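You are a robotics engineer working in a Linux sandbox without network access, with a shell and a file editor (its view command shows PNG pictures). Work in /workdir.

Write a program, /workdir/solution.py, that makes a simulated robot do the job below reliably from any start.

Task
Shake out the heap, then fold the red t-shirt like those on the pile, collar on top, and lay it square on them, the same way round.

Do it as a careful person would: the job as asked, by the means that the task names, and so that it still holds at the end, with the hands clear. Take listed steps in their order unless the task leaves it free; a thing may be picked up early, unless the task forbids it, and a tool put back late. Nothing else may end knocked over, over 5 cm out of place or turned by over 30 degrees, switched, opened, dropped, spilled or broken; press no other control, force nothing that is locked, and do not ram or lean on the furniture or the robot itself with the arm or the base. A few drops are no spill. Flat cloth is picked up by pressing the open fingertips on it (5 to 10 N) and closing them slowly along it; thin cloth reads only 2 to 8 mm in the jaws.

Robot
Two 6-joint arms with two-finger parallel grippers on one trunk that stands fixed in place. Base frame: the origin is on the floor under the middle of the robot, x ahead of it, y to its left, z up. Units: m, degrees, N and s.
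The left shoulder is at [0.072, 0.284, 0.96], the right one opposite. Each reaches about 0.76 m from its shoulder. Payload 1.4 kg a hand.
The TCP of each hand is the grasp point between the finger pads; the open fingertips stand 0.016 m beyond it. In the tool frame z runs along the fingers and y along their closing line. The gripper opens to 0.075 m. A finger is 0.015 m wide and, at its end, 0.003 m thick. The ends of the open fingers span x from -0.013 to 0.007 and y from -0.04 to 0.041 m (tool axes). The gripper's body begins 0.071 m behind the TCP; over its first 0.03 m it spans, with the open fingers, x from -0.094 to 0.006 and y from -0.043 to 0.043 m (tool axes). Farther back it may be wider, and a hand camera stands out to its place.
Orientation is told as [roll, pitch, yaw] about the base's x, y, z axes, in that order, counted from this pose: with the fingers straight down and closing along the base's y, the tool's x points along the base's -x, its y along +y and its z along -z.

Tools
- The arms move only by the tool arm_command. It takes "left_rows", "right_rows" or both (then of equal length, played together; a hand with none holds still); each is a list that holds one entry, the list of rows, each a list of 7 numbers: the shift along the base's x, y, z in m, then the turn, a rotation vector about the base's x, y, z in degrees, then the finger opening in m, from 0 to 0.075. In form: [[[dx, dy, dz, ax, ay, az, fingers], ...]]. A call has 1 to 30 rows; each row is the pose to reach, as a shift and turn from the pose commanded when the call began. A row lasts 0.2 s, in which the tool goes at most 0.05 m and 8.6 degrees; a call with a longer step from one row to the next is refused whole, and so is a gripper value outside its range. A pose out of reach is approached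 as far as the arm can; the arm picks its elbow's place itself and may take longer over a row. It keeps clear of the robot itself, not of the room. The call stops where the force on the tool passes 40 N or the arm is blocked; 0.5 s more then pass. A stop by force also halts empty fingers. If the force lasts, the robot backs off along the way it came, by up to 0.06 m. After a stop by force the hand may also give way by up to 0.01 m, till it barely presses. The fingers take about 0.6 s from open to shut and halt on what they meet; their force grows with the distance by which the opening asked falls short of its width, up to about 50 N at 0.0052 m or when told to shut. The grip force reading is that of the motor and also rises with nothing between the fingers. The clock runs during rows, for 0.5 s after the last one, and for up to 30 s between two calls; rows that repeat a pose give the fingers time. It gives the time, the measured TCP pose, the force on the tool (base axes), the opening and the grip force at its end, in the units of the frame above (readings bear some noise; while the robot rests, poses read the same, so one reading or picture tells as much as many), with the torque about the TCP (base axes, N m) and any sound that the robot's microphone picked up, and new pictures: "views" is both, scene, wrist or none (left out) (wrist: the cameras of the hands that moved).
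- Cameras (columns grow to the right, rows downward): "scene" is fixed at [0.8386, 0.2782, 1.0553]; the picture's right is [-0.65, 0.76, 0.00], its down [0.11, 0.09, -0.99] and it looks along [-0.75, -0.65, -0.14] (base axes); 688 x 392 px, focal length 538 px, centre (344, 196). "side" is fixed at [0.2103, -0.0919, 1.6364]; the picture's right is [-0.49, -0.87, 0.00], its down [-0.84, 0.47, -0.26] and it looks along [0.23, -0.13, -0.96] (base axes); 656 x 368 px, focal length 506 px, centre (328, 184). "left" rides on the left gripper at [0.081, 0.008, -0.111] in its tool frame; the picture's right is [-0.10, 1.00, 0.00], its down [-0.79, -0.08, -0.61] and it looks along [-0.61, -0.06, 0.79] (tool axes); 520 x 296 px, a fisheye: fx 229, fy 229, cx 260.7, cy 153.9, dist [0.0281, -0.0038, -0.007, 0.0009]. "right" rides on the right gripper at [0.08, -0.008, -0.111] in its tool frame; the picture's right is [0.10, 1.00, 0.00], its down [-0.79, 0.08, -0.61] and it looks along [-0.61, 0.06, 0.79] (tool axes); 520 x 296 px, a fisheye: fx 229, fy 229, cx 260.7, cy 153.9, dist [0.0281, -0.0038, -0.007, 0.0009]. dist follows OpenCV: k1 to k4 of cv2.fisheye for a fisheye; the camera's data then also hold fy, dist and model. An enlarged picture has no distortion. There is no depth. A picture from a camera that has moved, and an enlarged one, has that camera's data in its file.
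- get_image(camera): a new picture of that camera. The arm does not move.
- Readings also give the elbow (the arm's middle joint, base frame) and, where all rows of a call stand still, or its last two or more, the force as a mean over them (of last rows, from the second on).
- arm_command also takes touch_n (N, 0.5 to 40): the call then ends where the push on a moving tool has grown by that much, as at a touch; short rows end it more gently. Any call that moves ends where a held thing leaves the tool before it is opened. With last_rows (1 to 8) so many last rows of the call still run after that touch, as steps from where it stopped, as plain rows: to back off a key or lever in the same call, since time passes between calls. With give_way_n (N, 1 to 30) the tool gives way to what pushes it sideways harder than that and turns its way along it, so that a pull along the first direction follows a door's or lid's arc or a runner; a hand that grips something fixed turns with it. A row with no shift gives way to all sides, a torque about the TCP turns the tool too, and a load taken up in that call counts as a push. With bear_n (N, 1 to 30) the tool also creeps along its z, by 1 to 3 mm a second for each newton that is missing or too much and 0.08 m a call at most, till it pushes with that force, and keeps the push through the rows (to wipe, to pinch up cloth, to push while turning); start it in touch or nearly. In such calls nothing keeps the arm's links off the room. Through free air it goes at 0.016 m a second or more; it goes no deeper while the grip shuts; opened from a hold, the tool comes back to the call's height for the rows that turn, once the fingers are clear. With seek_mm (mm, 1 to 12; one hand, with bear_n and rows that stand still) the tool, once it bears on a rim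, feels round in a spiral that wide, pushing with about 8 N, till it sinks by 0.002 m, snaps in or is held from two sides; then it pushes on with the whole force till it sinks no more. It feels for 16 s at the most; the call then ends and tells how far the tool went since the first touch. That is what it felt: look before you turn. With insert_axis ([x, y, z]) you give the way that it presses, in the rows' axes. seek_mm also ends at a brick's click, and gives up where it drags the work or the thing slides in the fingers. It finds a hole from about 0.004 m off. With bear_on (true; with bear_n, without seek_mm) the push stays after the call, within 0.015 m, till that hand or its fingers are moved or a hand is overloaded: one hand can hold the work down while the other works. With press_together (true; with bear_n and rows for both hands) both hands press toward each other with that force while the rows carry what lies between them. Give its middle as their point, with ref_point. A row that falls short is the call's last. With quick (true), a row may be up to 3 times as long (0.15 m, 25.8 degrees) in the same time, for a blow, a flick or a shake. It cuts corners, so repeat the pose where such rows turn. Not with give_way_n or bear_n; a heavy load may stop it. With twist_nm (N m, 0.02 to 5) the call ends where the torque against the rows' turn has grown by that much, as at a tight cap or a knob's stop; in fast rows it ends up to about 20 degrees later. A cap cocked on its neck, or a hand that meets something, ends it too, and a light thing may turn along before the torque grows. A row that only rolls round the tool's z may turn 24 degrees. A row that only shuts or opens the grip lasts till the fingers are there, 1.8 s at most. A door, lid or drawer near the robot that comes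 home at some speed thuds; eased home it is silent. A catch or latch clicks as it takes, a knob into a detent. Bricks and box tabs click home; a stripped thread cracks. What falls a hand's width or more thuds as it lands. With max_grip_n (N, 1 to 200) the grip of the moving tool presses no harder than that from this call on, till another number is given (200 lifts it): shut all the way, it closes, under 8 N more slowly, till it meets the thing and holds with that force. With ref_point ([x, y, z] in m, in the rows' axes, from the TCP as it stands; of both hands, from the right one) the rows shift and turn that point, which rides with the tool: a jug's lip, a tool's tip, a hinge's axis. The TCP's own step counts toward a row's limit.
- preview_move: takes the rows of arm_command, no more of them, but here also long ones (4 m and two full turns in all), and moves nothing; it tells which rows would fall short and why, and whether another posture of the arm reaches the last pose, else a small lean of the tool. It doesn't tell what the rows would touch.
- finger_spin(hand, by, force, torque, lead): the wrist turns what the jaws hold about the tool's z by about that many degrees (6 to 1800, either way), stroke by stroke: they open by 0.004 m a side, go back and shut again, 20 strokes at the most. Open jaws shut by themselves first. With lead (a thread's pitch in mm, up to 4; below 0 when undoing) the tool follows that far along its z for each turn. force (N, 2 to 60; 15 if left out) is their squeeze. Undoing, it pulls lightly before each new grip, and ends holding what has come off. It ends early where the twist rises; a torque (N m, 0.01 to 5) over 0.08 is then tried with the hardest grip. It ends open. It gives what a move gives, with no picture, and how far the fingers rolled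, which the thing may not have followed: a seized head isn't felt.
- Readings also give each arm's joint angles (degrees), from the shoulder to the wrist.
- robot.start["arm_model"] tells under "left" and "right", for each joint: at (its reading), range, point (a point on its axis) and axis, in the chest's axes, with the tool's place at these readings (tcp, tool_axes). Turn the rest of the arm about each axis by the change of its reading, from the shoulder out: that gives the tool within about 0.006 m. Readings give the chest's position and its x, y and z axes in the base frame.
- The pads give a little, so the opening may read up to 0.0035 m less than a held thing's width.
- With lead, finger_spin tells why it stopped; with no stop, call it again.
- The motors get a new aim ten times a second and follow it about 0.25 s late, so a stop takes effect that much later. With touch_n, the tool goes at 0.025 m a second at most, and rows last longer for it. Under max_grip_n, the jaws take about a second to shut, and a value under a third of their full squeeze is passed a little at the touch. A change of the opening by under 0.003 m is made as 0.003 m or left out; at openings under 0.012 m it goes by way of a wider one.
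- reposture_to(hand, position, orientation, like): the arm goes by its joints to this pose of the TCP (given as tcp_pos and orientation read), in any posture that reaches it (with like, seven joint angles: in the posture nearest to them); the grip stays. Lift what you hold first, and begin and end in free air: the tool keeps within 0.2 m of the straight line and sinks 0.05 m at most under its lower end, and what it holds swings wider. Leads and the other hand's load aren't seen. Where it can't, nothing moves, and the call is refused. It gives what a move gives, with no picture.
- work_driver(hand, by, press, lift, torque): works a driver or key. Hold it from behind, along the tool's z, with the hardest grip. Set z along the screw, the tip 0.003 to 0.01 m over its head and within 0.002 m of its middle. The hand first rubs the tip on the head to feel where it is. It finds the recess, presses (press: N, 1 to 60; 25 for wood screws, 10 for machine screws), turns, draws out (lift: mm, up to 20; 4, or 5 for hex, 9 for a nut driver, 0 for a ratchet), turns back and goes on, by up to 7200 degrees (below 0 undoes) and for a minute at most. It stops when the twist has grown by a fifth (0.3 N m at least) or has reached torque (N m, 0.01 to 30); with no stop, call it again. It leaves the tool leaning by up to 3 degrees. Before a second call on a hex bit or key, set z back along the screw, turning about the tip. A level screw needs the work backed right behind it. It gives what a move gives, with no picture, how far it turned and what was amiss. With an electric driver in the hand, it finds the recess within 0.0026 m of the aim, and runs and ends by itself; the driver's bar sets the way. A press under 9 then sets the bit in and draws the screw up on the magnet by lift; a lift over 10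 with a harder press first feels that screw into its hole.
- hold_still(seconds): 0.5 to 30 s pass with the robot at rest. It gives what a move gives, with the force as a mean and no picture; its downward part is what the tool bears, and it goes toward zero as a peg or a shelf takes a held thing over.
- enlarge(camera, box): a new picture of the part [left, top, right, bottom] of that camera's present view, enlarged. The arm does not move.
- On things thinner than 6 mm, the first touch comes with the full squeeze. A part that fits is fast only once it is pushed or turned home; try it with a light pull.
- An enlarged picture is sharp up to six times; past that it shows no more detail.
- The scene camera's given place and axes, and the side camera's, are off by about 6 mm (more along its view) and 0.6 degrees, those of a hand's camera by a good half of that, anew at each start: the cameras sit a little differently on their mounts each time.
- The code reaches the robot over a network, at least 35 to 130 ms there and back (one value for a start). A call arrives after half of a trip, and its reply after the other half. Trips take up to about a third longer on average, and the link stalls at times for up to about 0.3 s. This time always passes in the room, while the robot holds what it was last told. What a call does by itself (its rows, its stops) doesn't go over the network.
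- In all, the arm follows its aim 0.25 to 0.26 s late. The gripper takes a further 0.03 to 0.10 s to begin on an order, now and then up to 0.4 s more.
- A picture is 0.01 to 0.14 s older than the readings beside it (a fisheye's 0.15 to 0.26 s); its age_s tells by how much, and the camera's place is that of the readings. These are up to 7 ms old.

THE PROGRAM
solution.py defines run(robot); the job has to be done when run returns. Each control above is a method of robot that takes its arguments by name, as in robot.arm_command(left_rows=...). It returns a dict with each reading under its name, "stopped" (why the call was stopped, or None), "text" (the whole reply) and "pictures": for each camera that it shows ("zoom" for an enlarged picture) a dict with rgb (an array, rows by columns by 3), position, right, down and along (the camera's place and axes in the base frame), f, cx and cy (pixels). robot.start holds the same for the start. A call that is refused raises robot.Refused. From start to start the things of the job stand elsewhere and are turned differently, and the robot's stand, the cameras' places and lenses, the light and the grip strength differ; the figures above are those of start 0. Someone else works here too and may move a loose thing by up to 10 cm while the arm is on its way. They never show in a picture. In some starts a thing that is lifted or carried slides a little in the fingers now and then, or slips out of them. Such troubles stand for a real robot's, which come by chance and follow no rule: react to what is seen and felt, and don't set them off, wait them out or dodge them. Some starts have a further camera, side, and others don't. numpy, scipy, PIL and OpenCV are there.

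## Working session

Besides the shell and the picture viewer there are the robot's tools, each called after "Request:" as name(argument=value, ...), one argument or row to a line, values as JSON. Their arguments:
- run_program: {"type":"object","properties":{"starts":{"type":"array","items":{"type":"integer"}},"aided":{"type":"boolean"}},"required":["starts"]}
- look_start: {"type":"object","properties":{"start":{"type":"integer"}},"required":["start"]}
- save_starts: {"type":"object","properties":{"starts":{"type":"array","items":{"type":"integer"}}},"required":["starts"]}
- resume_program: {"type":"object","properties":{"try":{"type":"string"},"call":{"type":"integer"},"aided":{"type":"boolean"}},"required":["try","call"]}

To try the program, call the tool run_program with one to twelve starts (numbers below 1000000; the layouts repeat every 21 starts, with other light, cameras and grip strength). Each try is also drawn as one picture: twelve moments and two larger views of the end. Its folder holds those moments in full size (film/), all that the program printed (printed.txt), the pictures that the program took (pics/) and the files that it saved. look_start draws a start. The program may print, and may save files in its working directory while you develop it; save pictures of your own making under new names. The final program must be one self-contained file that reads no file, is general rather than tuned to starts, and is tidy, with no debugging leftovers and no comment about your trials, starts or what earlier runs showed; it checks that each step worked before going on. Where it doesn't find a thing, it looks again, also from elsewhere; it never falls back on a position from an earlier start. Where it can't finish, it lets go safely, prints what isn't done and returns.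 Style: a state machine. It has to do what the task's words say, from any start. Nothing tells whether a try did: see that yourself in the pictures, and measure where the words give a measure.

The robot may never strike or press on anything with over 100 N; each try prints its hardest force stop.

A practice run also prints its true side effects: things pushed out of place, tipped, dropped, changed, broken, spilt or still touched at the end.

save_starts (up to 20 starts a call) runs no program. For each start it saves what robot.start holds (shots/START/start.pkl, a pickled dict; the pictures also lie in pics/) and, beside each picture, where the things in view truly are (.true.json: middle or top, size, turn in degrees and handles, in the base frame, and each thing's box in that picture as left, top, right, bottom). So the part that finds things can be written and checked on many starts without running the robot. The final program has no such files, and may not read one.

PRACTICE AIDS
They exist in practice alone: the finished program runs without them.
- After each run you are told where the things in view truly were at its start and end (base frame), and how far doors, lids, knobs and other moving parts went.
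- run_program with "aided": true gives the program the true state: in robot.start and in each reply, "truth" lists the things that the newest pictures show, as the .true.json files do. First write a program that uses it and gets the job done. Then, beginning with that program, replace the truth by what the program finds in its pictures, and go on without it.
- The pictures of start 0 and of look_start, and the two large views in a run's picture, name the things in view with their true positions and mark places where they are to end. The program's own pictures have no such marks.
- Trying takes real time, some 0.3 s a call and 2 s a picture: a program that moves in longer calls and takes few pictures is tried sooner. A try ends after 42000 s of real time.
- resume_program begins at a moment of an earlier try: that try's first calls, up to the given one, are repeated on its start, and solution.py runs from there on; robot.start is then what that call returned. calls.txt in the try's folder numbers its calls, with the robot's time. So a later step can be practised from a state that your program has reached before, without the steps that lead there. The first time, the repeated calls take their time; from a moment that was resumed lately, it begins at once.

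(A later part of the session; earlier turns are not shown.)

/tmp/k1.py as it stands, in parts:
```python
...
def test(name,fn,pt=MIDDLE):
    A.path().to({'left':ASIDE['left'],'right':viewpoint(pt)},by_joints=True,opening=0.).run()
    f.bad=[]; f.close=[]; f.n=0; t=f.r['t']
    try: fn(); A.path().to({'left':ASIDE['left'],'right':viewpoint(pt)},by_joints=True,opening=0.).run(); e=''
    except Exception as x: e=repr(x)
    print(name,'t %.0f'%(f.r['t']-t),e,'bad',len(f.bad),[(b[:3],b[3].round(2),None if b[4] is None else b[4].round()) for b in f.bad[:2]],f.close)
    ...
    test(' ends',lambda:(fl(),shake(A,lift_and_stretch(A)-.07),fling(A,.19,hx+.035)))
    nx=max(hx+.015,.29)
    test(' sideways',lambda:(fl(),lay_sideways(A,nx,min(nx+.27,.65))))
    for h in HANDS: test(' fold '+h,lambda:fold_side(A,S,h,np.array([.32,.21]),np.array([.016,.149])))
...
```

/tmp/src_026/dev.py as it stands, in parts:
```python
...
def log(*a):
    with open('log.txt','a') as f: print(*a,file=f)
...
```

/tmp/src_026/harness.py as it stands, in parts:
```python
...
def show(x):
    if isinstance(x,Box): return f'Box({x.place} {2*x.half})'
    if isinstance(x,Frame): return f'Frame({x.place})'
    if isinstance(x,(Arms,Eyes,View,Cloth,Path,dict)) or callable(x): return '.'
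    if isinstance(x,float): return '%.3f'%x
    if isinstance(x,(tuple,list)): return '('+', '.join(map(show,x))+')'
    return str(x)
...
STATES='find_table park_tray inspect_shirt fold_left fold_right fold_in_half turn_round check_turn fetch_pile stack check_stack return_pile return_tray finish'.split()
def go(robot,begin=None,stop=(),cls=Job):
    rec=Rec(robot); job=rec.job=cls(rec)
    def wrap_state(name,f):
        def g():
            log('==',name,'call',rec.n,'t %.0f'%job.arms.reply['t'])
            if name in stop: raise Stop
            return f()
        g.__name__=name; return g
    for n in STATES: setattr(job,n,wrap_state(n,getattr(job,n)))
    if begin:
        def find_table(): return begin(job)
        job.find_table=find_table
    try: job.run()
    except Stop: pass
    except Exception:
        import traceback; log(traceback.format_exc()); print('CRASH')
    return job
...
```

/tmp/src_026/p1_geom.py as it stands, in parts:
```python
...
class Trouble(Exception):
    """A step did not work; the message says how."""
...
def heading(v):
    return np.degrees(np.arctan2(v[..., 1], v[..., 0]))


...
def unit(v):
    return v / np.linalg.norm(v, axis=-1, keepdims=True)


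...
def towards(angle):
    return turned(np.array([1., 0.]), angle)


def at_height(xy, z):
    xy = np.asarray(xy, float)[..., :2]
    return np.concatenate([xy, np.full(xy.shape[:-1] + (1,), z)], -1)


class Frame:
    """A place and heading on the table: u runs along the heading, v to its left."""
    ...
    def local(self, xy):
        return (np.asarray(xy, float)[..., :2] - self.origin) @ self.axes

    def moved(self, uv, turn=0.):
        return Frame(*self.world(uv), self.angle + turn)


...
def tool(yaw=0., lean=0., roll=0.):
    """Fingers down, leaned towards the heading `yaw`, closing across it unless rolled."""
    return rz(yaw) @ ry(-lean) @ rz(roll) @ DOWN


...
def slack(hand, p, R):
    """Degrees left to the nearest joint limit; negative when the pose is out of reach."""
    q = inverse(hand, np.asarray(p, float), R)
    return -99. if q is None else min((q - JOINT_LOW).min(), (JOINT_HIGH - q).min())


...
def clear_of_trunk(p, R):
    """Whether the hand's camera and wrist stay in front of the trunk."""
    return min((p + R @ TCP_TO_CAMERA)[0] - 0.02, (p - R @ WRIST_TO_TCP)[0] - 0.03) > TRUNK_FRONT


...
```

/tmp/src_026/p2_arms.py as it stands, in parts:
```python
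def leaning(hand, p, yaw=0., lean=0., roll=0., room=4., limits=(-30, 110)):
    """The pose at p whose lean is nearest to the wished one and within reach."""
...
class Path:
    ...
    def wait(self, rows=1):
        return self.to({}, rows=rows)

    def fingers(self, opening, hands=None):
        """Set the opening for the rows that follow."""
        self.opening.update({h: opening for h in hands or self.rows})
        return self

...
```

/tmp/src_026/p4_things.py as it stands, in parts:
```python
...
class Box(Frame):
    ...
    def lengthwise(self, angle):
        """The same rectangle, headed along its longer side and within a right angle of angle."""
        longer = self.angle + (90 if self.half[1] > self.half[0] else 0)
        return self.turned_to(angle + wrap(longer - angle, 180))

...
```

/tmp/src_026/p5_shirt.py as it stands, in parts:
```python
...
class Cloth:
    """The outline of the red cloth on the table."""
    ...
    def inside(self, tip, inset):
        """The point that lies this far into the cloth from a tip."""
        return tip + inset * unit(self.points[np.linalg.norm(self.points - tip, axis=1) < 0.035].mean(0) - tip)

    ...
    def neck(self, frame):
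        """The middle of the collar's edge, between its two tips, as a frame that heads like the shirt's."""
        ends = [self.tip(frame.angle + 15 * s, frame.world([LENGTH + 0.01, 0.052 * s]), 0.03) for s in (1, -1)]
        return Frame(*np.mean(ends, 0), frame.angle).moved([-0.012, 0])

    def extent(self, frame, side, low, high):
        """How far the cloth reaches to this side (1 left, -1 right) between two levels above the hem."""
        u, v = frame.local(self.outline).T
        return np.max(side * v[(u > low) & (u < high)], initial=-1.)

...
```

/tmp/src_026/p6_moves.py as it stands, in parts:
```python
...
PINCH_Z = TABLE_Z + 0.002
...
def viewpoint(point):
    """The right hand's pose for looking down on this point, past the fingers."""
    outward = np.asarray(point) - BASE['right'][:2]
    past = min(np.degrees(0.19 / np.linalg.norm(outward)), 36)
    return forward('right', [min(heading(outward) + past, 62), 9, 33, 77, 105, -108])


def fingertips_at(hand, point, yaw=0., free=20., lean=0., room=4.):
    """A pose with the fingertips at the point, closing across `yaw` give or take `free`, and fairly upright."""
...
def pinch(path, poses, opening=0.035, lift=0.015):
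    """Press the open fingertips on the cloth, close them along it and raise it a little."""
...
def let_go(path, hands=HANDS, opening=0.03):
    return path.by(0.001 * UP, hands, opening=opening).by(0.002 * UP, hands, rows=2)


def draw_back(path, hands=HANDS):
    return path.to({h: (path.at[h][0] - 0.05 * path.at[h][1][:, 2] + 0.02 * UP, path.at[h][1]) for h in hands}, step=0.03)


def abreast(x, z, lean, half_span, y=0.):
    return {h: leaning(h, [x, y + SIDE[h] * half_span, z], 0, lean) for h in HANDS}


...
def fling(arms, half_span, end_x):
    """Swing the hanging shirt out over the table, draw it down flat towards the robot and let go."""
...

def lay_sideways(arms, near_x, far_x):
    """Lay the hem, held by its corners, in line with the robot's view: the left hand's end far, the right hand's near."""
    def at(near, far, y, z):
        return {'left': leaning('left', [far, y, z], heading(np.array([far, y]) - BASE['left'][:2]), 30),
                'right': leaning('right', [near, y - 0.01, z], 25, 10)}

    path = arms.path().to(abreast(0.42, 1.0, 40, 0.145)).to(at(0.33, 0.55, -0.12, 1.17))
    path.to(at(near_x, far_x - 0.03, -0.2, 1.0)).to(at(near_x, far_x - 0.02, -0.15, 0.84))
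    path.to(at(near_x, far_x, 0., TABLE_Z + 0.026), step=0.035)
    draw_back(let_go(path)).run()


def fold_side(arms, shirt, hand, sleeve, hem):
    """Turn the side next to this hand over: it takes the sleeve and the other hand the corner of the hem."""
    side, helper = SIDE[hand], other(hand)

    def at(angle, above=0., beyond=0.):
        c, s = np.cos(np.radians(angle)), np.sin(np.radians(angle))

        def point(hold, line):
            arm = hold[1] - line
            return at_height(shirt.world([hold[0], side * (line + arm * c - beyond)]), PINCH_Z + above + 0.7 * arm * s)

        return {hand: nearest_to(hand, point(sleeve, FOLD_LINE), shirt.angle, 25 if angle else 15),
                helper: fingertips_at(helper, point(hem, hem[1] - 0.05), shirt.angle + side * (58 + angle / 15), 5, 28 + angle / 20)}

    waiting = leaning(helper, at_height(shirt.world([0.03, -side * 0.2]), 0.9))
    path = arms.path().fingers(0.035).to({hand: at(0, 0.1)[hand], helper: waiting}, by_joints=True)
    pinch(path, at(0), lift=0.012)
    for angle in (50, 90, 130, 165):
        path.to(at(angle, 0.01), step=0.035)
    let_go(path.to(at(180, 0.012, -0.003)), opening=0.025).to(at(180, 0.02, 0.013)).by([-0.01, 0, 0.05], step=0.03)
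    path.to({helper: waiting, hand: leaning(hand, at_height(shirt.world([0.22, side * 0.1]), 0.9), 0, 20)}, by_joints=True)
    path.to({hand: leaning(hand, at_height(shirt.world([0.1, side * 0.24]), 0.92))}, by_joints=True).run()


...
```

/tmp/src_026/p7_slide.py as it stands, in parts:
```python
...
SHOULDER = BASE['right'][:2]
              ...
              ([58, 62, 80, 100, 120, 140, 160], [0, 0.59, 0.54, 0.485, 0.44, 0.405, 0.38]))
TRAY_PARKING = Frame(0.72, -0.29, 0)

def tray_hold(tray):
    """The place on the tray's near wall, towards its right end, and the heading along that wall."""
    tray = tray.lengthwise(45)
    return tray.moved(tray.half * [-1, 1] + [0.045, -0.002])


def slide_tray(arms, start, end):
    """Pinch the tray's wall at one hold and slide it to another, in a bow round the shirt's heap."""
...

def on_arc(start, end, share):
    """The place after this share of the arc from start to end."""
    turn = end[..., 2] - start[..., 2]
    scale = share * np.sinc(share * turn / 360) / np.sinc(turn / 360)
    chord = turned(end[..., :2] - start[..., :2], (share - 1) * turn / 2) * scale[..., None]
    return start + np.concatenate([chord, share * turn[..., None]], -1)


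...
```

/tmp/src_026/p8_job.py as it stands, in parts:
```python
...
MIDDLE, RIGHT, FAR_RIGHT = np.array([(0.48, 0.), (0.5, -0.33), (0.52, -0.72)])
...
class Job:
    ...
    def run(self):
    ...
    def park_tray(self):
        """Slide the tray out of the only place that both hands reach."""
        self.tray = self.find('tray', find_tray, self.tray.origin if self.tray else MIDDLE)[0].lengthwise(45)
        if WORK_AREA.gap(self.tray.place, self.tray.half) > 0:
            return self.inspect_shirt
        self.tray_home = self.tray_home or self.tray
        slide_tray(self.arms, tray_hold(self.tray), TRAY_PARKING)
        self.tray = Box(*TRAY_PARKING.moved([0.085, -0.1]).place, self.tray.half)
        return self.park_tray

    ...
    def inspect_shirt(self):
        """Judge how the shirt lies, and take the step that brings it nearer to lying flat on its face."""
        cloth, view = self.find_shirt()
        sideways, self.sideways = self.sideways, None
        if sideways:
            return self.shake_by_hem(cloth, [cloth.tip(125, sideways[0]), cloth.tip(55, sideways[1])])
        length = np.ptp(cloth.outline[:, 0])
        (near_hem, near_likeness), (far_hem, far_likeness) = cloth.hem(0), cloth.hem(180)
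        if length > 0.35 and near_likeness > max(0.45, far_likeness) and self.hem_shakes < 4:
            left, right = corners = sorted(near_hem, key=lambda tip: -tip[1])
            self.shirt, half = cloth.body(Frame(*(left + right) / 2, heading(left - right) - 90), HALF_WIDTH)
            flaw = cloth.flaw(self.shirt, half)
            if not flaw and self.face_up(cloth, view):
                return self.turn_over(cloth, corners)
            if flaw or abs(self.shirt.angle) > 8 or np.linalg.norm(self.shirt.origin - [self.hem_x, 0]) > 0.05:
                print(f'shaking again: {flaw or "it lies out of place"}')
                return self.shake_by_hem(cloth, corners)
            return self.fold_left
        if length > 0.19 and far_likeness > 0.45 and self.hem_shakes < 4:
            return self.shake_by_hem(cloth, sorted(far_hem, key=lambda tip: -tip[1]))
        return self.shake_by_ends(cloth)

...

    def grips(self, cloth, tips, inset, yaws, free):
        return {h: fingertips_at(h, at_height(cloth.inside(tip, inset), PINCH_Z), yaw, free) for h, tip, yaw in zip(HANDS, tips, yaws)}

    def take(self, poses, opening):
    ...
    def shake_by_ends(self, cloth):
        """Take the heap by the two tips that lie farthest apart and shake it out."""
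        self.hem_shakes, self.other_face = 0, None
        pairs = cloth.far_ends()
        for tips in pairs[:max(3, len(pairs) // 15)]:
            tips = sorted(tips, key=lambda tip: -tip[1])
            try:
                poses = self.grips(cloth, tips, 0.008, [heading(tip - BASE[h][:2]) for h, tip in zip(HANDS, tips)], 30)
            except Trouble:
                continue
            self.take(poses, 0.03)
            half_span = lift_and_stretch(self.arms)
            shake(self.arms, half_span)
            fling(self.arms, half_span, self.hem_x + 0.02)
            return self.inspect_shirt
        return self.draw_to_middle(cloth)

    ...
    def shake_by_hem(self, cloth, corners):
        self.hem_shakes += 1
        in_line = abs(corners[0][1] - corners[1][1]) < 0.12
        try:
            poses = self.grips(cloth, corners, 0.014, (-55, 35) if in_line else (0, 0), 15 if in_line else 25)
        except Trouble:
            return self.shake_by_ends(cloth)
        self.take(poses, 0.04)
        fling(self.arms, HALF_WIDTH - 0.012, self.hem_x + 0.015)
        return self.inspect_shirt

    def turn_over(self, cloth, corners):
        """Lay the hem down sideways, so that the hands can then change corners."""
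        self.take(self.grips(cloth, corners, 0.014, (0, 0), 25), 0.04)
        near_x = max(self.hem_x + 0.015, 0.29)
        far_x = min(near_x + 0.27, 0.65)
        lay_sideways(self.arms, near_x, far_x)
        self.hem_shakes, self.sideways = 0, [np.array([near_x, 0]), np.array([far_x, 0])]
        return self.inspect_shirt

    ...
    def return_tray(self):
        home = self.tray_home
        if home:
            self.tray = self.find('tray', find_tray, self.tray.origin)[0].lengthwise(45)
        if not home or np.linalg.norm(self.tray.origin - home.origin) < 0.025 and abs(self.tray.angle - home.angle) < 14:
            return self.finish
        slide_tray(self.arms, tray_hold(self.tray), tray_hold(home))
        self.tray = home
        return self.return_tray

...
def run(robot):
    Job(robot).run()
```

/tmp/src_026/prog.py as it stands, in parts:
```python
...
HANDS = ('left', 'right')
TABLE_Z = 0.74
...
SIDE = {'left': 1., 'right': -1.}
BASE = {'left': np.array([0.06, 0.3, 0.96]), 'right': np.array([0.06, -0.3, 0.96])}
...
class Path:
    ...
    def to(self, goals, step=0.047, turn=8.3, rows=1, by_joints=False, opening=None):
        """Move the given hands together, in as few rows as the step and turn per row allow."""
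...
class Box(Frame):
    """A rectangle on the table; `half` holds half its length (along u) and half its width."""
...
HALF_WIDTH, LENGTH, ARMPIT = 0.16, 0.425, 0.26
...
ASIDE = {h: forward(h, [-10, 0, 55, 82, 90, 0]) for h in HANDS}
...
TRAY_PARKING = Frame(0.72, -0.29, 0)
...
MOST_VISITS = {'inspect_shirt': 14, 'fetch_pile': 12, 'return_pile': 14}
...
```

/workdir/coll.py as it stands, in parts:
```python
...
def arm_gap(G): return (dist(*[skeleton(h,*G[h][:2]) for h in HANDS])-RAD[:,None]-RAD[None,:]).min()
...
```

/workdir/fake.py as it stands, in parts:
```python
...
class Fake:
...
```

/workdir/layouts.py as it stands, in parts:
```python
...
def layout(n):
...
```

View /workdir/view/a.jpg

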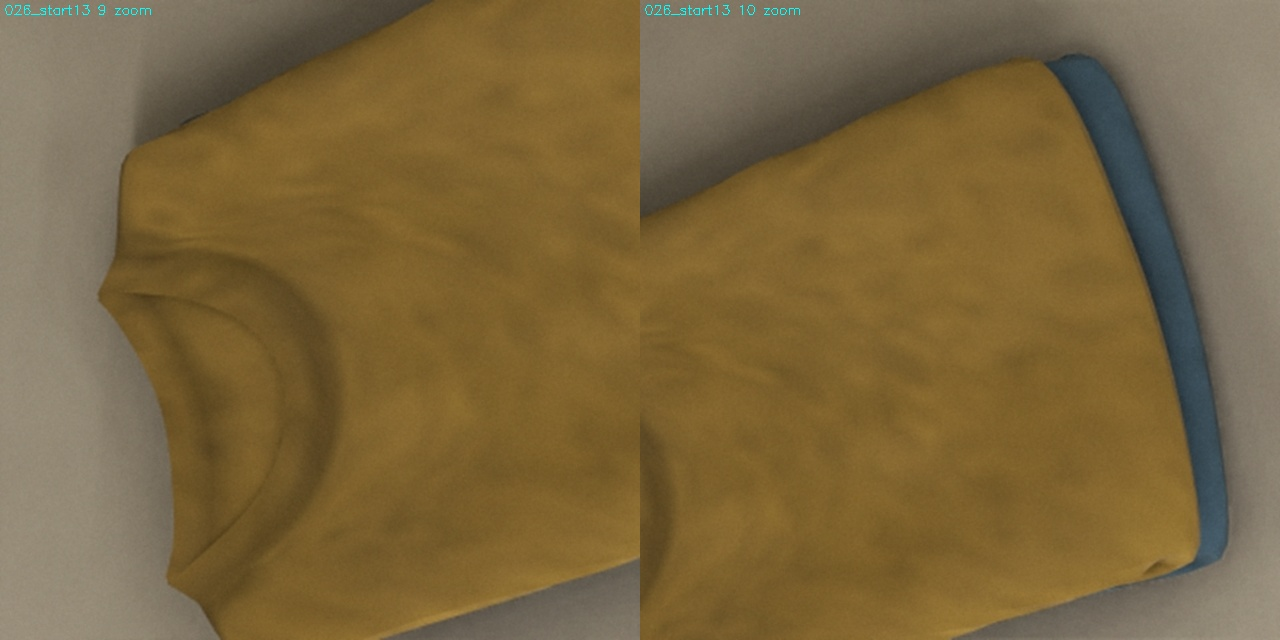

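```bash
cd /workdir && python3 - <<'E'
f='src/p8_job.py'; s=open(f).read()
s=s.replace("fling(self.arms, half_span, self.hem_x + 0.02)","fling(self.arms, half_span, max(0.28, self.eyes.corner[0] - 0.03))")
s=s.replace("""        near_x = max(self.hem_x + 0.015, 0.29)
        far_x = min(near_x + 0.27, 0.65)
        lay_sideways(self.arms, near_x, far_x)
        self.hem_shakes, self.sideways = 0, [np.array([near_x, 0]), np.array([far_x, 0])]
""","""        near_x = np.clip(self.hem_x + 0.015, 0.29, 0.41)
        near = np.array([near_x, max(near_x - 0.33, 0)])
        self.hem_shakes, self.sideways = 0, [near, near + [0.27, 0]]
        lay_sideways(self.arms, *self.sideways)
""")
open(f,'w').write(s)
f='src/p6_moves.py'; s=open(f).read()
old=s[s.index('def lay_sideways'):s.index('def fold_side')]
new='''def lay_sideways(arms, near, far):
    """Lay the hem, held by its corners, in line with the robot's view: the left hand's end far, the right hand's near."""
    def at(near_x, far_x, y, z):
        left, right = np.array([far_x, far[1] + y, z]), [near_x, near[1] + y - 0.01, z]
        return {'left': leaning('left', left, heading(left - BASE['left']), 30), 'right': leaning('right', right, 25, 10)}

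    path = arms.path().to(abreast(0.42, 1.0, 40, 0.145)).to(at(0.33, 0.55, -0.12, 1.17))
    path.to(at(near[0] - 0.01, far[0] - 0.03, -0.2, 1.0)).to(at(near[0], far[0] - 0.02, -0.15, 0.84))
    path.to(at(near[0], far[0], 0., TABLE_Z + 0.026), step=0.035)
    draw_back(let_go(path)).run()


'''
s=s.replace(old,new); open(f,'w').write(s)
f='/tmp/k1.py'; s=open(f).read()
s=s.replace("nx=max(hx+.015,.29)","nx=np.clip(hx+.015,.29,.41); nr=np.array([nx,max(nx-.33,0)])").replace("lay_sideways(A,nx,min(nx+.27,.65))))","""lay_sideways(A,nr,nr+[.27,0])))
    def sw():
        P={h:fingertips_at(h,[*q,PINCH_Z],y,15) for h,q,y in zip(HANDS,(nr+[.01,-.01],nr+[.26,-.01]),(-55,35))}
        p=A.path().fingers(.04).to({h:(p+[0,SIDE[h]*.04,.13],R) for h,(p,R) in P.items()},by_joints=True); pinch(p,P,.04,.03); fling(A,.148,hx+.015)
    test(' swap',sw)""")
open(f,'w').write(s)
E
python3 build.py; python3 /tmp/k1.py | grep "hem_x\|sideways\|swap" | cut -c1-250; cat layouts.py | head -30; python3 layouts.py | head -30
```

```text
hem_x 0.26
 sideways t 21  bad 0 [] ['call 1 arm 0.178@24 body 0.008@29r', 'call 2 arm 0.178@1 body 0.008@0l']
 swap t 22  bad 0 [] ['call 1 arm -0.016@18 body 0.071@24l', 'call 2 arm -0.011@8 body 0.071@0l', 'call 3 arm 0.013@0 body 0.092@0l', 'call 5 arm 0.174@0 body -0.002@8r']
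hem_x 0.325
 sideways t 21  bad 0 [] []
 swap t 21  bad 0 [] ['call 1 arm -0.025@17 body 0.121@23l', 'call 2 arm -0.024@8 body 0.121@0l', 'call 3 arm 0.005@0 body 0.129@0l']
hem_x 0.375
 sideways t 21  bad 0 [] ['call 3 arm 0.003@28 body 0.118@25r', 'call 4 arm 0.007@0 body 0.125@0r', 'call 5 arm 0.021@0 body 0.152@0r']
 swap t 21  bad 0 [] ['call 1 arm -0.018@23 body 0.171@23l', 'call 2 arm -0.018@0 body 0.171@0l', 'call 3 arm -0.007@0 body 0.165@2l']
hem_x 0.41
 sideways t 21  bad 0 [] ['call 3 arm -0.007@28 body 0.138@25r', 'call 4 arm -0.004@0 body 0.143@0r', 'call 5 arm 0.010@0 body 0.167@0r']
 swap t 0 Trouble('the right hand cannot reach [0.67 0.07 0.74]') bad 0 [] []
import sys,json,glob; sys.path.insert(0,'/workdir/src')
from dev import *
from prog import *
def layout(n):
    T={}
    for f in glob.glob(f'/workdir/shots/{n}/**/*.true.json',recursive=True):
        d=json.load(open(f)); d=d if isinstance(d,list) else d.get('things',d.get('truth',[]))
        for t in d: T[t['name']]=t
    for run in sorted(glob.glob(f'/workdir/runs/008_start{n}')):
        for _,_,_,r in load(run.split('/')[-1]):
            for t in r.get('truth',[]): T.setdefault(t['name'],t)
    for run in glob.glob(f'/workdir/runs/006_start{n}/log.pkl'):
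        try:
            for x in pickle.load(open(run,'rb')):
                for r in (x if isinstance(x,(list,tuple)) else [x]):
                    if isinstance(r,dict):
                        for t in r.get('truth',[]): T.setdefault(t['name'],t)
        except Exception as e: pass
    return T
if __name__=='__main__':
  for n in range(21):
    T=layout(n); o=f'{n:2d}'
    h=T.get('red t-shirt'); t=T.get('cardboard flat'); p=T.get('folded yellow t-shirt')
    o+=f" heap {h['centre'][:2]}" if h else ' heap ?'
    o+=f" tray {t['centre'][:2]} {t['yaw']:.0f}" if t else ' tray ?'
    if p:
        c=np.array(p['centre'][:2]); a=wrap(p['yaw']+90); F=Frame(*c,a); b=BASE['right'][:2]; r=lambda uv:np.linalg.norm(F.world(uv)-b)
        o+=f" pile {c} ax {a:.0f} az {heading(c-b):.0f} r near {r([-.115,0]):.2f} mid {r([0,0]):.2f} far {r([.115,0]):.2f}"
    print(o)
 0 heap [0.406, -0.313] tray [0.591, 0.096] -113 pile [ 0.468 -0.65 ] ax 2 az -41 r near 0.46 mid 0.54 far 0.63
 1 heap [0.344, -0.327] tray [0.528, 0.086] -66 pile [ 0.466 -0.735] ax 20 az -47 r near 0.56 mid 0.60 far 0.65
 2 heap [0.344, -0.377] tray [0.493, 0.007] -101 pile [ 0.556 -0.815] ax -31 az -46 r near 0.60 mid 0.72 far 0.83
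 3 heap [0.344, -0.377] tray [0.524, -0.006] -72 pile [ 0.557 -0.794] ax 27 az -45 r near 0.67 mid 0.70 far 0.74
 4 heap [0.456, -0.313] tray [0.662, 0.085] -67 pile [ 0.556 -0.779] ax 20 az -44 r near 0.65 mid 0.69 far 0.75
 5 heap [0.406, -0.313] tray [0.61, 0.062] -76 pile [ 0.502 -0.759] ax 28 az -46 r near 0.62 mid 0.64 far 0.68
 6 heap [0.406, -0.363] tray [0.51, 0.041] -60 pile [ 0.523 -0.758] ax 17 az -45 r near 0.61 mid 0.65 far 0.71
 7 heap [0.306, -0.363] tray [0.421, 0.017] -108 pile [ 0.463 -0.747] ax -11 az -48 r near 0.51 mid 0.60 far 0.70
 8 heap [0.294, -0.327] tray [0.456, 0.084] -67 pile [ 0.401 -0.653] ax -20 az -46 r near 0.39 mid 0.49 far 0.60
 9 heap [0.344, -0.327] tray [0.526, 0.038] -81 pile [ 0.624 -0.702] ax -24 az -35 r near 0.58 mid 0.69 far 0.81
10 heap [0.444, -0.327] tray [0.657, 0.076] -59 pile [ 0.553 -0.8  ] ax -7 az -45 r near 0.62 mid 0.70 far 0.80
11 heap [0.406, -0.313] tray [0.533, 0.119] -116 pile [ 0.682 -0.698] ax 4 az -33 r near 0.65 mid 0.74 far 0.83
12 heap [0.294, -0.277] tray [0.477, 0.136] -109 pile [ 0.437 -0.66 ] ax 22 az -44 r near 0.49 mid 0.52 far 0.58
13 heap [0.356, -0.263] tray [0.487, 0.104] -97 pile [ 0.571 -0.627] ax 21 az -33 r near 0.55 mid 0.61 far 0.68
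14 heap [0.294, -0.377] tray [0.484, -0.007] -91 pile [ 0.455 -0.719] ax -15 az -47 r near 0.48 mid 0.58 far 0.68
15 heap [0.294, -0.277] tray [0.475, 0.137] -116 pile [ 0.534 -0.721] ax 18 az -42 r near 0.58 mid 0.63 far 0.70
16 heap [0.356, -0.313] tray [0.535, 0.071] -106
17 heap [0.356, -0.363] tray [0.545, 0.054] -77
18 heap [0.506, -0.263] tray ?
19 heap [0.356, -0.313] tray [0.466, 0.053] -65
20 heap [0.406, -0.313] tray [0.589, 0.086] -87
```

```bash
cd /workdir && cat > /tmp/k3.py <<'E'
import sys; sys.path.insert(0,'/workdir/src'); sys.path.insert(0,'/workdir')
from dev import *; from prog import *; from coll import *
def poses(h,pt,yaws,leans):
    for y in yaws:
        for l in leans:
            R=tool(y,l); p=np.array([*pt,PINCH_Z])-FINGERTIP*R[:,2]
            if slack(h,p,R)>3 and slack(h,p+.05*UP,R)>1 and clear_of_trunk(p,R): yield y,l,(p,R)
for nx,fx in((.30,.57),(.35,.62),(.38,.64),(.42,.65)):
  for y in(0,-.04):
    res=sorted(((arm_gap({'left':a[2],'right':b[2]}),a[:2],b[:2]) for a in poses('left',(nx,y),range(-90,1,15),range(0,41,10)) for b in poses('right',(fx,y),range(0,91,15),range(20,47,5))),reverse=True)
    print(nx,fx,y,[(round(g,3),a,b) for g,a,b in res[:3]],[(round(g,3),a,b) for g,a,b in res if a[1]<=30 and a[0]>=-45 and b[0]<=45][:2])
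E
python3 /tmp/k3.py
```

```text
0.3 0.57 0 [(np.float64(0.193), (-60, 40), (75, 45)), (np.float64(0.188), (-45, 40), (75, 45)), (np.float64(0.187), (-60, 40), (75, 40))] [(np.float64(0.131), (-45, 30), (45, 35)), (np.float64(0.13), (-45, 30), (45, 30))]
0.3 0.57 -0.04 [(np.float64(0.184), (-60, 40), (75, 45)), (np.float64(0.181), (-75, 40), (75, 45)), (np.float64(0.181), (-75, 40), (75, 40))] [(np.float64(0.129), (-45, 30), (45, 35)), (np.float64(0.123), (-45, 30), (45, 30))]
0.35 0.62 0 [(np.float64(0.165), (-45, 40), (60, 45)), (np.float64(0.164), (-60, 40), (60, 45)), (np.float64(0.16), (-60, 40), (60, 40))] [(np.float64(0.116), (-45, 30), (45, 40)), (np.float64(0.114), (-30, 30), (45, 40))]
0.35 0.62 -0.04 [(np.float64(0.161), (-60, 40), (60, 45)), (np.float64(0.16), (-90, 40), (75, 45)), (np.float64(0.159), (-75, 40), (75, 45))] [(np.float64(0.114), (-45, 30), (45, 40)), (np.float64(0.11), (-30, 30), (45, 45))]
0.38 0.64 0 [(np.float64(0.152), (-60, 40), (60, 45)), (np.float64(0.151), (-45, 40), (60, 45)), (np.float64(0.146), (-75, 40), (60, 45))] [(np.float64(0.103), (-45, 30), (45, 45)), (np.float64(0.102), (-45, 30), (45, 40))]
0.38 0.64 -0.04 [(np.float64(0.149), (-60, 40), (60, 45)), (np.float64(0.145), (-75, 40), (60, 45)), (np.float64(0.143), (-45, 40), (60, 45))] [(np.float64(0.101), (-45, 30), (45, 40)), (np.float64(0.1), (-45, 30), (45, 45))]
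0.42 0.65 0 [(np.float64(0.111), (-45, 40), (45, 45)), (np.float64(0.111), (-30, 40), (45, 45)), (np.float64(0.108), (-60, 40), (45, 45))] [(np.float64(0.079), (-45, 30), (45, 45)), (np.float64(0.079), (-30, 30), (45, 45))]
0.42 0.65 -0.04 [(np.float64(0.132), (-60, 40), (60, 45)), (np.float64(0.129), (-45, 40), (60, 45)), (np.float64(0.124), (-75, 40), (60, 45))] [(np.float64(0.081), (-45, 30), (45, 40)), (np.float64(0.077), (-30, 30), (45, 40))]
```

```bash
cd /workdir && python3 - <<'E'
f='src/p8_job.py'; s=open(f).read()
s=s.replace("""        near_x = np.clip(self.hem_x + 0.015, 0.29, 0.41)
        near = np.array([near_x, max(near_x - 0.33, 0)])
        self.hem_shakes, self.sideways = 0, [near, near + [0.27, 0]]
        lay_sideways(self.arms, *self.sideways)
""","""        near_x = max(self.hem_x + 0.015, 0.29)
        far_x = min(near_x + 0.28, 0.645)
        lay_sideways(self.arms, near_x, far_x)
        self.hem_shakes, self.sideways = 0, np.array([(near_x, 0), (far_x, 0)])
""")
s=s.replace("        if sideways:\n","        if sideways is not None:\n")
s=s.replace("""    def grips(self, cloth, tips, inset, yaws, free):
        return {h: fingertips_at(h, at_height(cloth.inside(tip, inset), PINCH_Z), yaw, free) for h, tip, yaw in zip(HANDS, tips, yaws)}
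""","""    def grips(self, cloth, tips, inset, yaws, free, lean=0.):
        return {h: fingertips_at(h, at_height(cloth.inside(tip, inset), PINCH_Z), yaw, free, lean)
                for h, tip, yaw in zip(HANDS, tips, yaws)}
""")
s=s.replace("poses = self.grips(cloth, corners, 0.014, (-55, 35) if in_line else (0, 0), 15 if in_line else 25)",
"poses = self.grips(cloth, corners, 0.014, *(((-50, 40), 15, 26) if in_line else ((0, 0), 25)))")
open(f,'w').write(s)
f='src/p6_moves.py'; s=open(f).read()
old=s[s.index('def lay_sideways'):s.index('def fold_side')]
new='''def lay_sideways(arms, near_x, far_x):
    """Lay the hem, held by its corners, in line with the robot's view: the left hand's end far, the right hand's near."""
    def at(near, far, y, z):
        return {'left': leaning('left', [far, y, z], heading(np.array([far, y]) - BASE['left'][:2]), 30),
                'right': leaning('right', [near, y - 0.01, z], 35, 28)}

    path = arms.path().to(abreast(0.42, 1.0, 40, 0.145)).to(at(0.33, 0.55, -0.1, 1.17))
    path.to(at(near_x - 0.02, far_x - 0.04, -0.18, 1.0)).to(at(near_x - 0.01, far_x - 0.03, -0.14, 0.84))
    path.to(at(near_x, far_x, 0., TABLE_Z + 0.026), step=0.035)
    draw_back(let_go(path)).run()


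'''
s=s.replace(old,new); open(f,'w').write(s)
f='/tmp/k1.py'; s=open(f).read()
s=s.replace("nx=np.clip(hx+.015,.29,.41); nr=np.array([nx,max(nx-.33,0)])","nx=max(hx+.015,.29); fx=min(nx+.28,.645)").replace("lay_sideways(A,nr,nr+[.27,0])","lay_sideways(A,nx,fx)").replace("y,15) for h,q,y in zip(HANDS,(nr+[.01,-.01],nr+[.26,-.01]),(-55,35))","y,15,26) for h,q,y in zip(HANDS,((nx+.01,-.01),(fx,-.01)),(-50,40))")
open(f,'w').write(s)
E
python3 build.py; python3 /tmp/k1.py | grep "hem_x\|sideways\|swap" | cut -c1-250
cat > /tmp/k4.py <<'E'
import sys; sys.path.insert(0,'/tmp')
from k1 import *
from layouts import layout
for n in range(21):
    T=layout(n); t=T.get('cardboard flat')
    if not t: continue
    b=Box(*t['centre'][:2],t['yaw'],[.13,.1])
    test(f'{n} {b.lengthwise(45).angle:.0f}',lambda:(slide_tray(A,tray_hold(b),TRAY_PARKING),A.path('right').to({'right':viewpoint(RIGHT)},by_joints=True).run(),slide_tray(A,TRAY_PARKING,tray_hold(b))))
E
python3 /tmp/k4.py | cut -c1-150
```

```text
hem_x 0.26
 sideways t 21  bad 0 [] ['call 1 arm 0.178@24 body 0.008@29r', 'call 2 arm 0.178@1 body 0.008@0l', 'call 3 arm 0.072@12 body 0.002@24r', 'call 4 arm 0.119@0 body -0.001@0r']
 swap t 21  bad 0 [] ['call 5 arm 0.174@0 body -0.002@8r']
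hem_x 0.325
 sideways t 20  bad 0 [] []
 swap t 21  bad 0 [] []
hem_x 0.375
 sideways t 20  bad 0 [] []
 swap t 21  bad 0 [] []
hem_x 0.41
 sideways t 20  bad 0 [] []
 swap t 21  bad 0 [] []
0 67 t 28  bad 0 [] []
1 114 t 29  bad 0 [] []
2 79 t 29  bad 0 [] []
3 108 t 29  bad 0 [] []
4 113 t 13 AssertionError(('step', 'right')) bad 0 [] []
5 104 t 28  bad 0 [] []
6 120 t 30  bad 0 [] []
7 72 t 30  bad 0 [] []
8 113 t 30  bad 0 [] []
9 99 t 28  bad 0 [] []
10 121 t 13 AssertionError(('step', 'right')) bad 0 [] []
11 64 t 30  bad 0 [] []
12 71 t 30  bad 0 [] []
13 83 t 29  bad 0 [] []
14 89 t 29  bad 0 [] []
15 64 t 30  bad 0 [] []
16 74 t 28  bad 0 [] []
17 103 t 28  bad 0 [] []
19 115 t 30  bad 0 [] []
20 93 t 28  bad 0 [] []
```

```bash
cd /workdir && python3 - <<'E'
f='src/p7_slide.py'; s=open(f).read()
old=s[s.index('TRAY_PARKING ='):s.index('def on_arc')]
new='''TRAY_PARKING, TRAY_STOPOVER = Frame(0.805, -0.39, 0), Frame(0.56, 0.07, 80)


def wall_pose(wall, above=0.):
    return at_height(wall.origin, TABLE_Z + 0.042 + above), tool(wall.angle, 46)


def tray_grip(tray, goal):
    """A hand and a place on the tray's walls that it reaches both before and after the slide, or None."""
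    length, width = tray.half
    holds = [((-length + 0.045, width - 0.002), 0), ((length - 0.045, width - 0.002), 180),
             ((-length + 0.002, width - 0.045), -90), ((length - 0.002, width - 0.045), -90)]
    for hand in ('right', 'left'):
        for hold in holds:
            poses = [wall_pose(place.moved(*hold), above) for place in (tray, goal) for above in (0, 0.08)]
            if all(slack(hand, p + 0.006 * unit(BASE[hand] - p), R) > 1 and clear_of_trunk(p, R) for p, R in poses):
                return hand, hold


def slide_tray(arms, tray, goal):
    """Pinch the tray's wall and slide it to the goal or, if no grip allows that, to a stopover; returns where to."""
    goal = goal if tray_grip(tray, goal) else TRAY_STOPOVER
    if not tray_grip(tray, goal):
        raise Trouble('the tray is out of reach')
    hand, hold = tray_grip(tray, goal)
    start, end = tray.moved(*hold), goal.moved(*hold)

    def at(wall, above=0.):
        return {hand: wall_pose(wall, above)}

    path = arms.path(hand).fingers(0.045).to(at(start, 0.08), by_joints=True).to(at(start), step=0.02)
    path.fingers(0.).wait(1).run(max_grip_n=15)
    if not arms.holds(hand):
        raise Trouble("the fingers missed the tray's wall")
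    if hand == 'right' and np.linalg.norm(end.origin - start.origin) > 0.2:
        azimuth = 0.7 * max(heading(wall.origin - SHOULDER) for wall in (start, end))
        path.to(at(Frame(*SHOULDER + 0.63 * towards(azimuth), azimuth + 25), 0.002), step=0.03, turn=6)
    path.to(at(end, 0.002), step=0.03, turn=6).wait(1).run()
    let_go(path, [hand], 0.04).to(at(end, 0.08), step=0.03).run(max_grip_n=200)
    return Box(*goal.place, tray.half)


'''
s=s.replace(old,new); open(f,'w').write(s)
f='src/p8_job.py'; s=open(f).read()
s=s.replace("""        slide_tray(self.arms, tray_hold(self.tray), TRAY_PARKING)
        self.tray = Box(*TRAY_PARKING.moved([0.085, -0.1]).place, self.tray.half)
""","""        self.tray = slide_tray(self.arms, self.tray, TRAY_PARKING)
""")
s=s.replace("""        slide_tray(self.arms, tray_hold(self.tray), tray_hold(home))
        self.tray = home
""","""        self.tray = slide_tray(self.arms, self.tray, home)
""")
open(f,'w').write(s)
E
python3 build.py
cat > /tmp/k4.py <<'E'
import sys; sys.path.insert(0,'/tmp')
from k1 import *
from layouts import layout
B=[]
for n in range(21):
    T=layout(n); t=T.get('cardboard flat')
    if t: B.append((n,Box(*t['centre'][:2],t['yaw'],[.13,.1]).lengthwise(45)))
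B+=[(99,Box(x,y,a,[.13,.1])) for x in(.68,.72) for y in(.0,.14) for a in(60,90,120)]
for n,b in B:
    def go():
        t=b; o=[]
        for g in(TRAY_PARKING,b):
            for i in range(3):
                o.append(tray_grip(t,g) or 'stop'); t=slide_tray(A,t,g); A.path().to({'left':ASIDE['left'],'right':viewpoint(RIGHT)},by_joints=True).run()
                if np.allclose(t.place,g.place): break
        print([x if x=='stop' else x[0][0]+str(x[1][1]) for x in o],end=' ')
    test(f'{n} {b.place}',go)
E
python3 /tmp/k4.py | cut -c1-170
```

```text
['r0', 'r0'] 0 [ 0.591  0.096 67.   ] t 30  bad 0 [] []
['r0', 'r0'] 1 [  0.528   0.086 114.   ] t 31  bad 0 [] []
['r0', 'r0'] 2 [ 0.493  0.007 79.   ] t 31  bad 0 [] []
['r0', 'r0'] 3 [  0.524  -0.006 108.   ] t 31  bad 0 [] []
['stop', 'r0', 'stop', 'r-90'] 4 [  0.662   0.085 113.   ] t 55  bad 0 [] []
['r0', 'r0'] 5 [  0.61    0.062 104.   ] t 30  bad 0 [] []
['r0', 'r0'] 6 [  0.51    0.041 120.   ] t 32  bad 0 [] []
['r0', 'r0'] 7 [ 0.421  0.017 72.   ] t 32  bad 0 [] []
['r0', 'r0'] 8 [  0.456   0.084 113.   ] t 32  bad 0 [] []
['r0', 'r0'] 9 [ 0.526  0.038 99.   ] t 30  bad 0 [] []
['stop', 'r0', 'stop', 'r-90'] 10 [  0.657   0.076 121.   ] t 55  bad 0 [] []
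['r0', 'r0'] 11 [ 0.533  0.119 64.   ] t 31  bad 0 [] []
['r0', 'r0'] 12 [ 0.477  0.136 71.   ] t 32  bad 0 [] []
['r0', 'r0'] 13 [ 0.487  0.104 83.   ] t 31  bad 0 [] []
['r0', 'r0'] 14 [ 0.484 -0.007 89.   ] t 30  bad 0 [] []
['r0', 'r0'] 15 [ 0.475  0.137 64.   ] t 32  bad 0 [] []
['r0', 'r0'] 16 [ 0.535  0.071 74.   ] t 30  bad 0 [] []
['r0', 'r0'] 17 [  0.545   0.054 103.   ] t 30  bad 0 [] []
['r0', 'r0'] 19 [  0.466   0.053 115.   ] t 32  bad 0 [] []
['r0', 'r0'] 20 [ 0.589  0.086 93.   ] t 30  bad 0 [] []
['r0', 'r0'] 99 [ 0.68  0.   60.  ] t 28  bad 0 [] []
['r0', 'r0'] 99 [ 0.68  0.   90.  ] t 29  bad 0 [] []
['stop', 'r0', 'stop', 'r-90'] 99 [  0.68   0.   120.  ] t 57  bad 0 [] []
['r0', 'r0'] 99 [ 0.68  0.14 60.  ] t 30  bad 0 [] []
['stop', 'r0', 'stop', 'r-90'] 99 [ 0.68  0.14 90.  ] t 55  bad 0 [] []
['stop', 'r0', 'stop', 'l180'] 99 [  0.68   0.14 120.  ] t 53  bad 0 [] []
['r0', 'r0'] 99 [ 0.72  0.   60.  ] t 28  bad 0 [] []
['stop', 'r0', 'stop', 'r-90'] 99 [ 0.72  0.   90.  ] t 56  bad 0 [] []
['stop', 'r0', 'stop', 'l180'] 99 [  0.72   0.   120.  ] t 54  bad 0 [] []
['stop', 'r0', 'stop', 'l-90'] 99 [ 0.72  0.14 60.  ] t 53  bad 0 [] []
['stop', 'r0', 'stop', 'l-90'] 99 [ 0.72  0.14 90.  ] t 51  bad 0 [] []
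['stop', 'r0', 'stop', 'l180'] 99 [  0.72   0.14 120.  ] t 53  bad 0 [] []
```

```bash
cd /workdir && python3 - <<'E'
f='src/harness.py'; s=open(f).read()
s=s.replace("def go(robot,begin=None,stop=(),cls=Job):\n","def go(robot,begin=None,stop=(),cls=Job,minutes=600):\n    t0=time.time()\n")
s=s.replace("            if name in stop: raise Stop\n","            if name in stop or time.time()-t0>60*minutes: raise Stop\n")
s=s.replace("log('==',name,'call',rec.n,'t %.0f'%job.arms.reply['t'])","log('==',name,'call',rec.n,'t %.0f'%job.arms.reply['t'],'min %.0f'%((time.time()-t0)/60))")
s=s.replace("STATES=","""def spy_method(name):
    f=getattr(Job,name)
    def g(s,*a,**k): log('  >>',name,*map(show,a)); return f(s,*a,**k)
    setattr(Job,name,g)
for n in 'shake_by_ends shake_by_hem draw_to_middle turn_over take'.split(): spy_method(n)
_flaw=Cloth.flaw
def flaw(s,frame,half):
    r=_flaw(s,frame,half); log('    flaw',show(frame),'half %.3f'%half,'neck',frame.local(s.neck(frame).origin),'sleeves',[round(s.extent(frame,k,ARMPIT-.03,LENGTH),3) for k in(1,-1)],r); return r
Cloth.flaw=flaw
STATES=""")
open(f,'w').write(s)
E
cat > solution.py <<'E'
import sys; sys.path.insert(0,'/workdir/src')
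from harness import *
prog.MOST_VISITS.update(inspect_shirt=10,fetch_pile=7,return_pile=8,stack=2)
def run(robot):
    go(robot,minutes=125)
E
mkdir -p /tmp/x_start1 && cd /tmp/x_start1 && rm -f * && python3 - <<'E'
import sys; sys.path.insert(0,'/workdir'); sys.path.insert(0,'/workdir/src')
from fake import *
import runpy
runpy.run_path('/workdir/solution.py')['run'](Fake('008_start1:0'))
E
cut -c1-150 log.txt | grep -v "^#\|truth" | head -30; cp -r /workdir/src /tmp/src_027
```

```text
== find_table call 0 t 0 min 0
== park_tray call 1 t 5 min 0
    find_tray . . -> Box([ 0.51   0.092 25.467] [0.186 0.229])
  > slide_tray . Box([  0.51    0.092 115.467] [0.229 0.186]) Frame([ 0.805 -0.39   0.   ])
== park_tray call 5 t 17 min 0
    find_tray . . -> Box([ 0.509  0.095 25.566] [0.185 0.224])
  > slide_tray . Box([  0.509   0.095 115.566] [0.224 0.185]) Frame([ 0.805 -0.39   0.   ])
== park_tray call 9 t 28 min 0
    find_tray . . -> Box([ 0.509  0.095 25.566] [0.185 0.224])
  > slide_tray . Box([  0.509   0.095 115.566] [0.224 0.185]) Frame([ 0.805 -0.39   0.   ])
== park_tray call 13 t 40 min 0
    find_tray . . -> Box([ 0.509  0.095 25.566] [0.185 0.224])
  > slide_tray . Box([  0.509   0.095 115.566] [0.224 0.185]) Frame([ 0.805 -0.39   0.   ])
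== park_tray call 17 t 52 min 0
    find_tray . . -> Box([ 0.509  0.095 25.566] [0.185 0.224])
  > slide_tray . Box([  0.509   0.095 115.566] [0.224 0.185]) Frame([ 0.805 -0.39   0.   ])
== park_tray call 21 t 64 min 0
    find_tray . . -> Box([ 0.509  0.095 25.566] [0.185 0.224])
  > slide_tray . Box([  0.509   0.095 115.566] [0.224 0.185]) Frame([ 0.805 -0.39   0.   ])
== return_tray call 25 t 76 min 0
    find_tray . . -> Box([ 0.509  0.095 25.566] [0.185 0.224])
== finish call 26 t 79 min 0
Not done: the shirt is not folded on the pile (park_tray failed)
```

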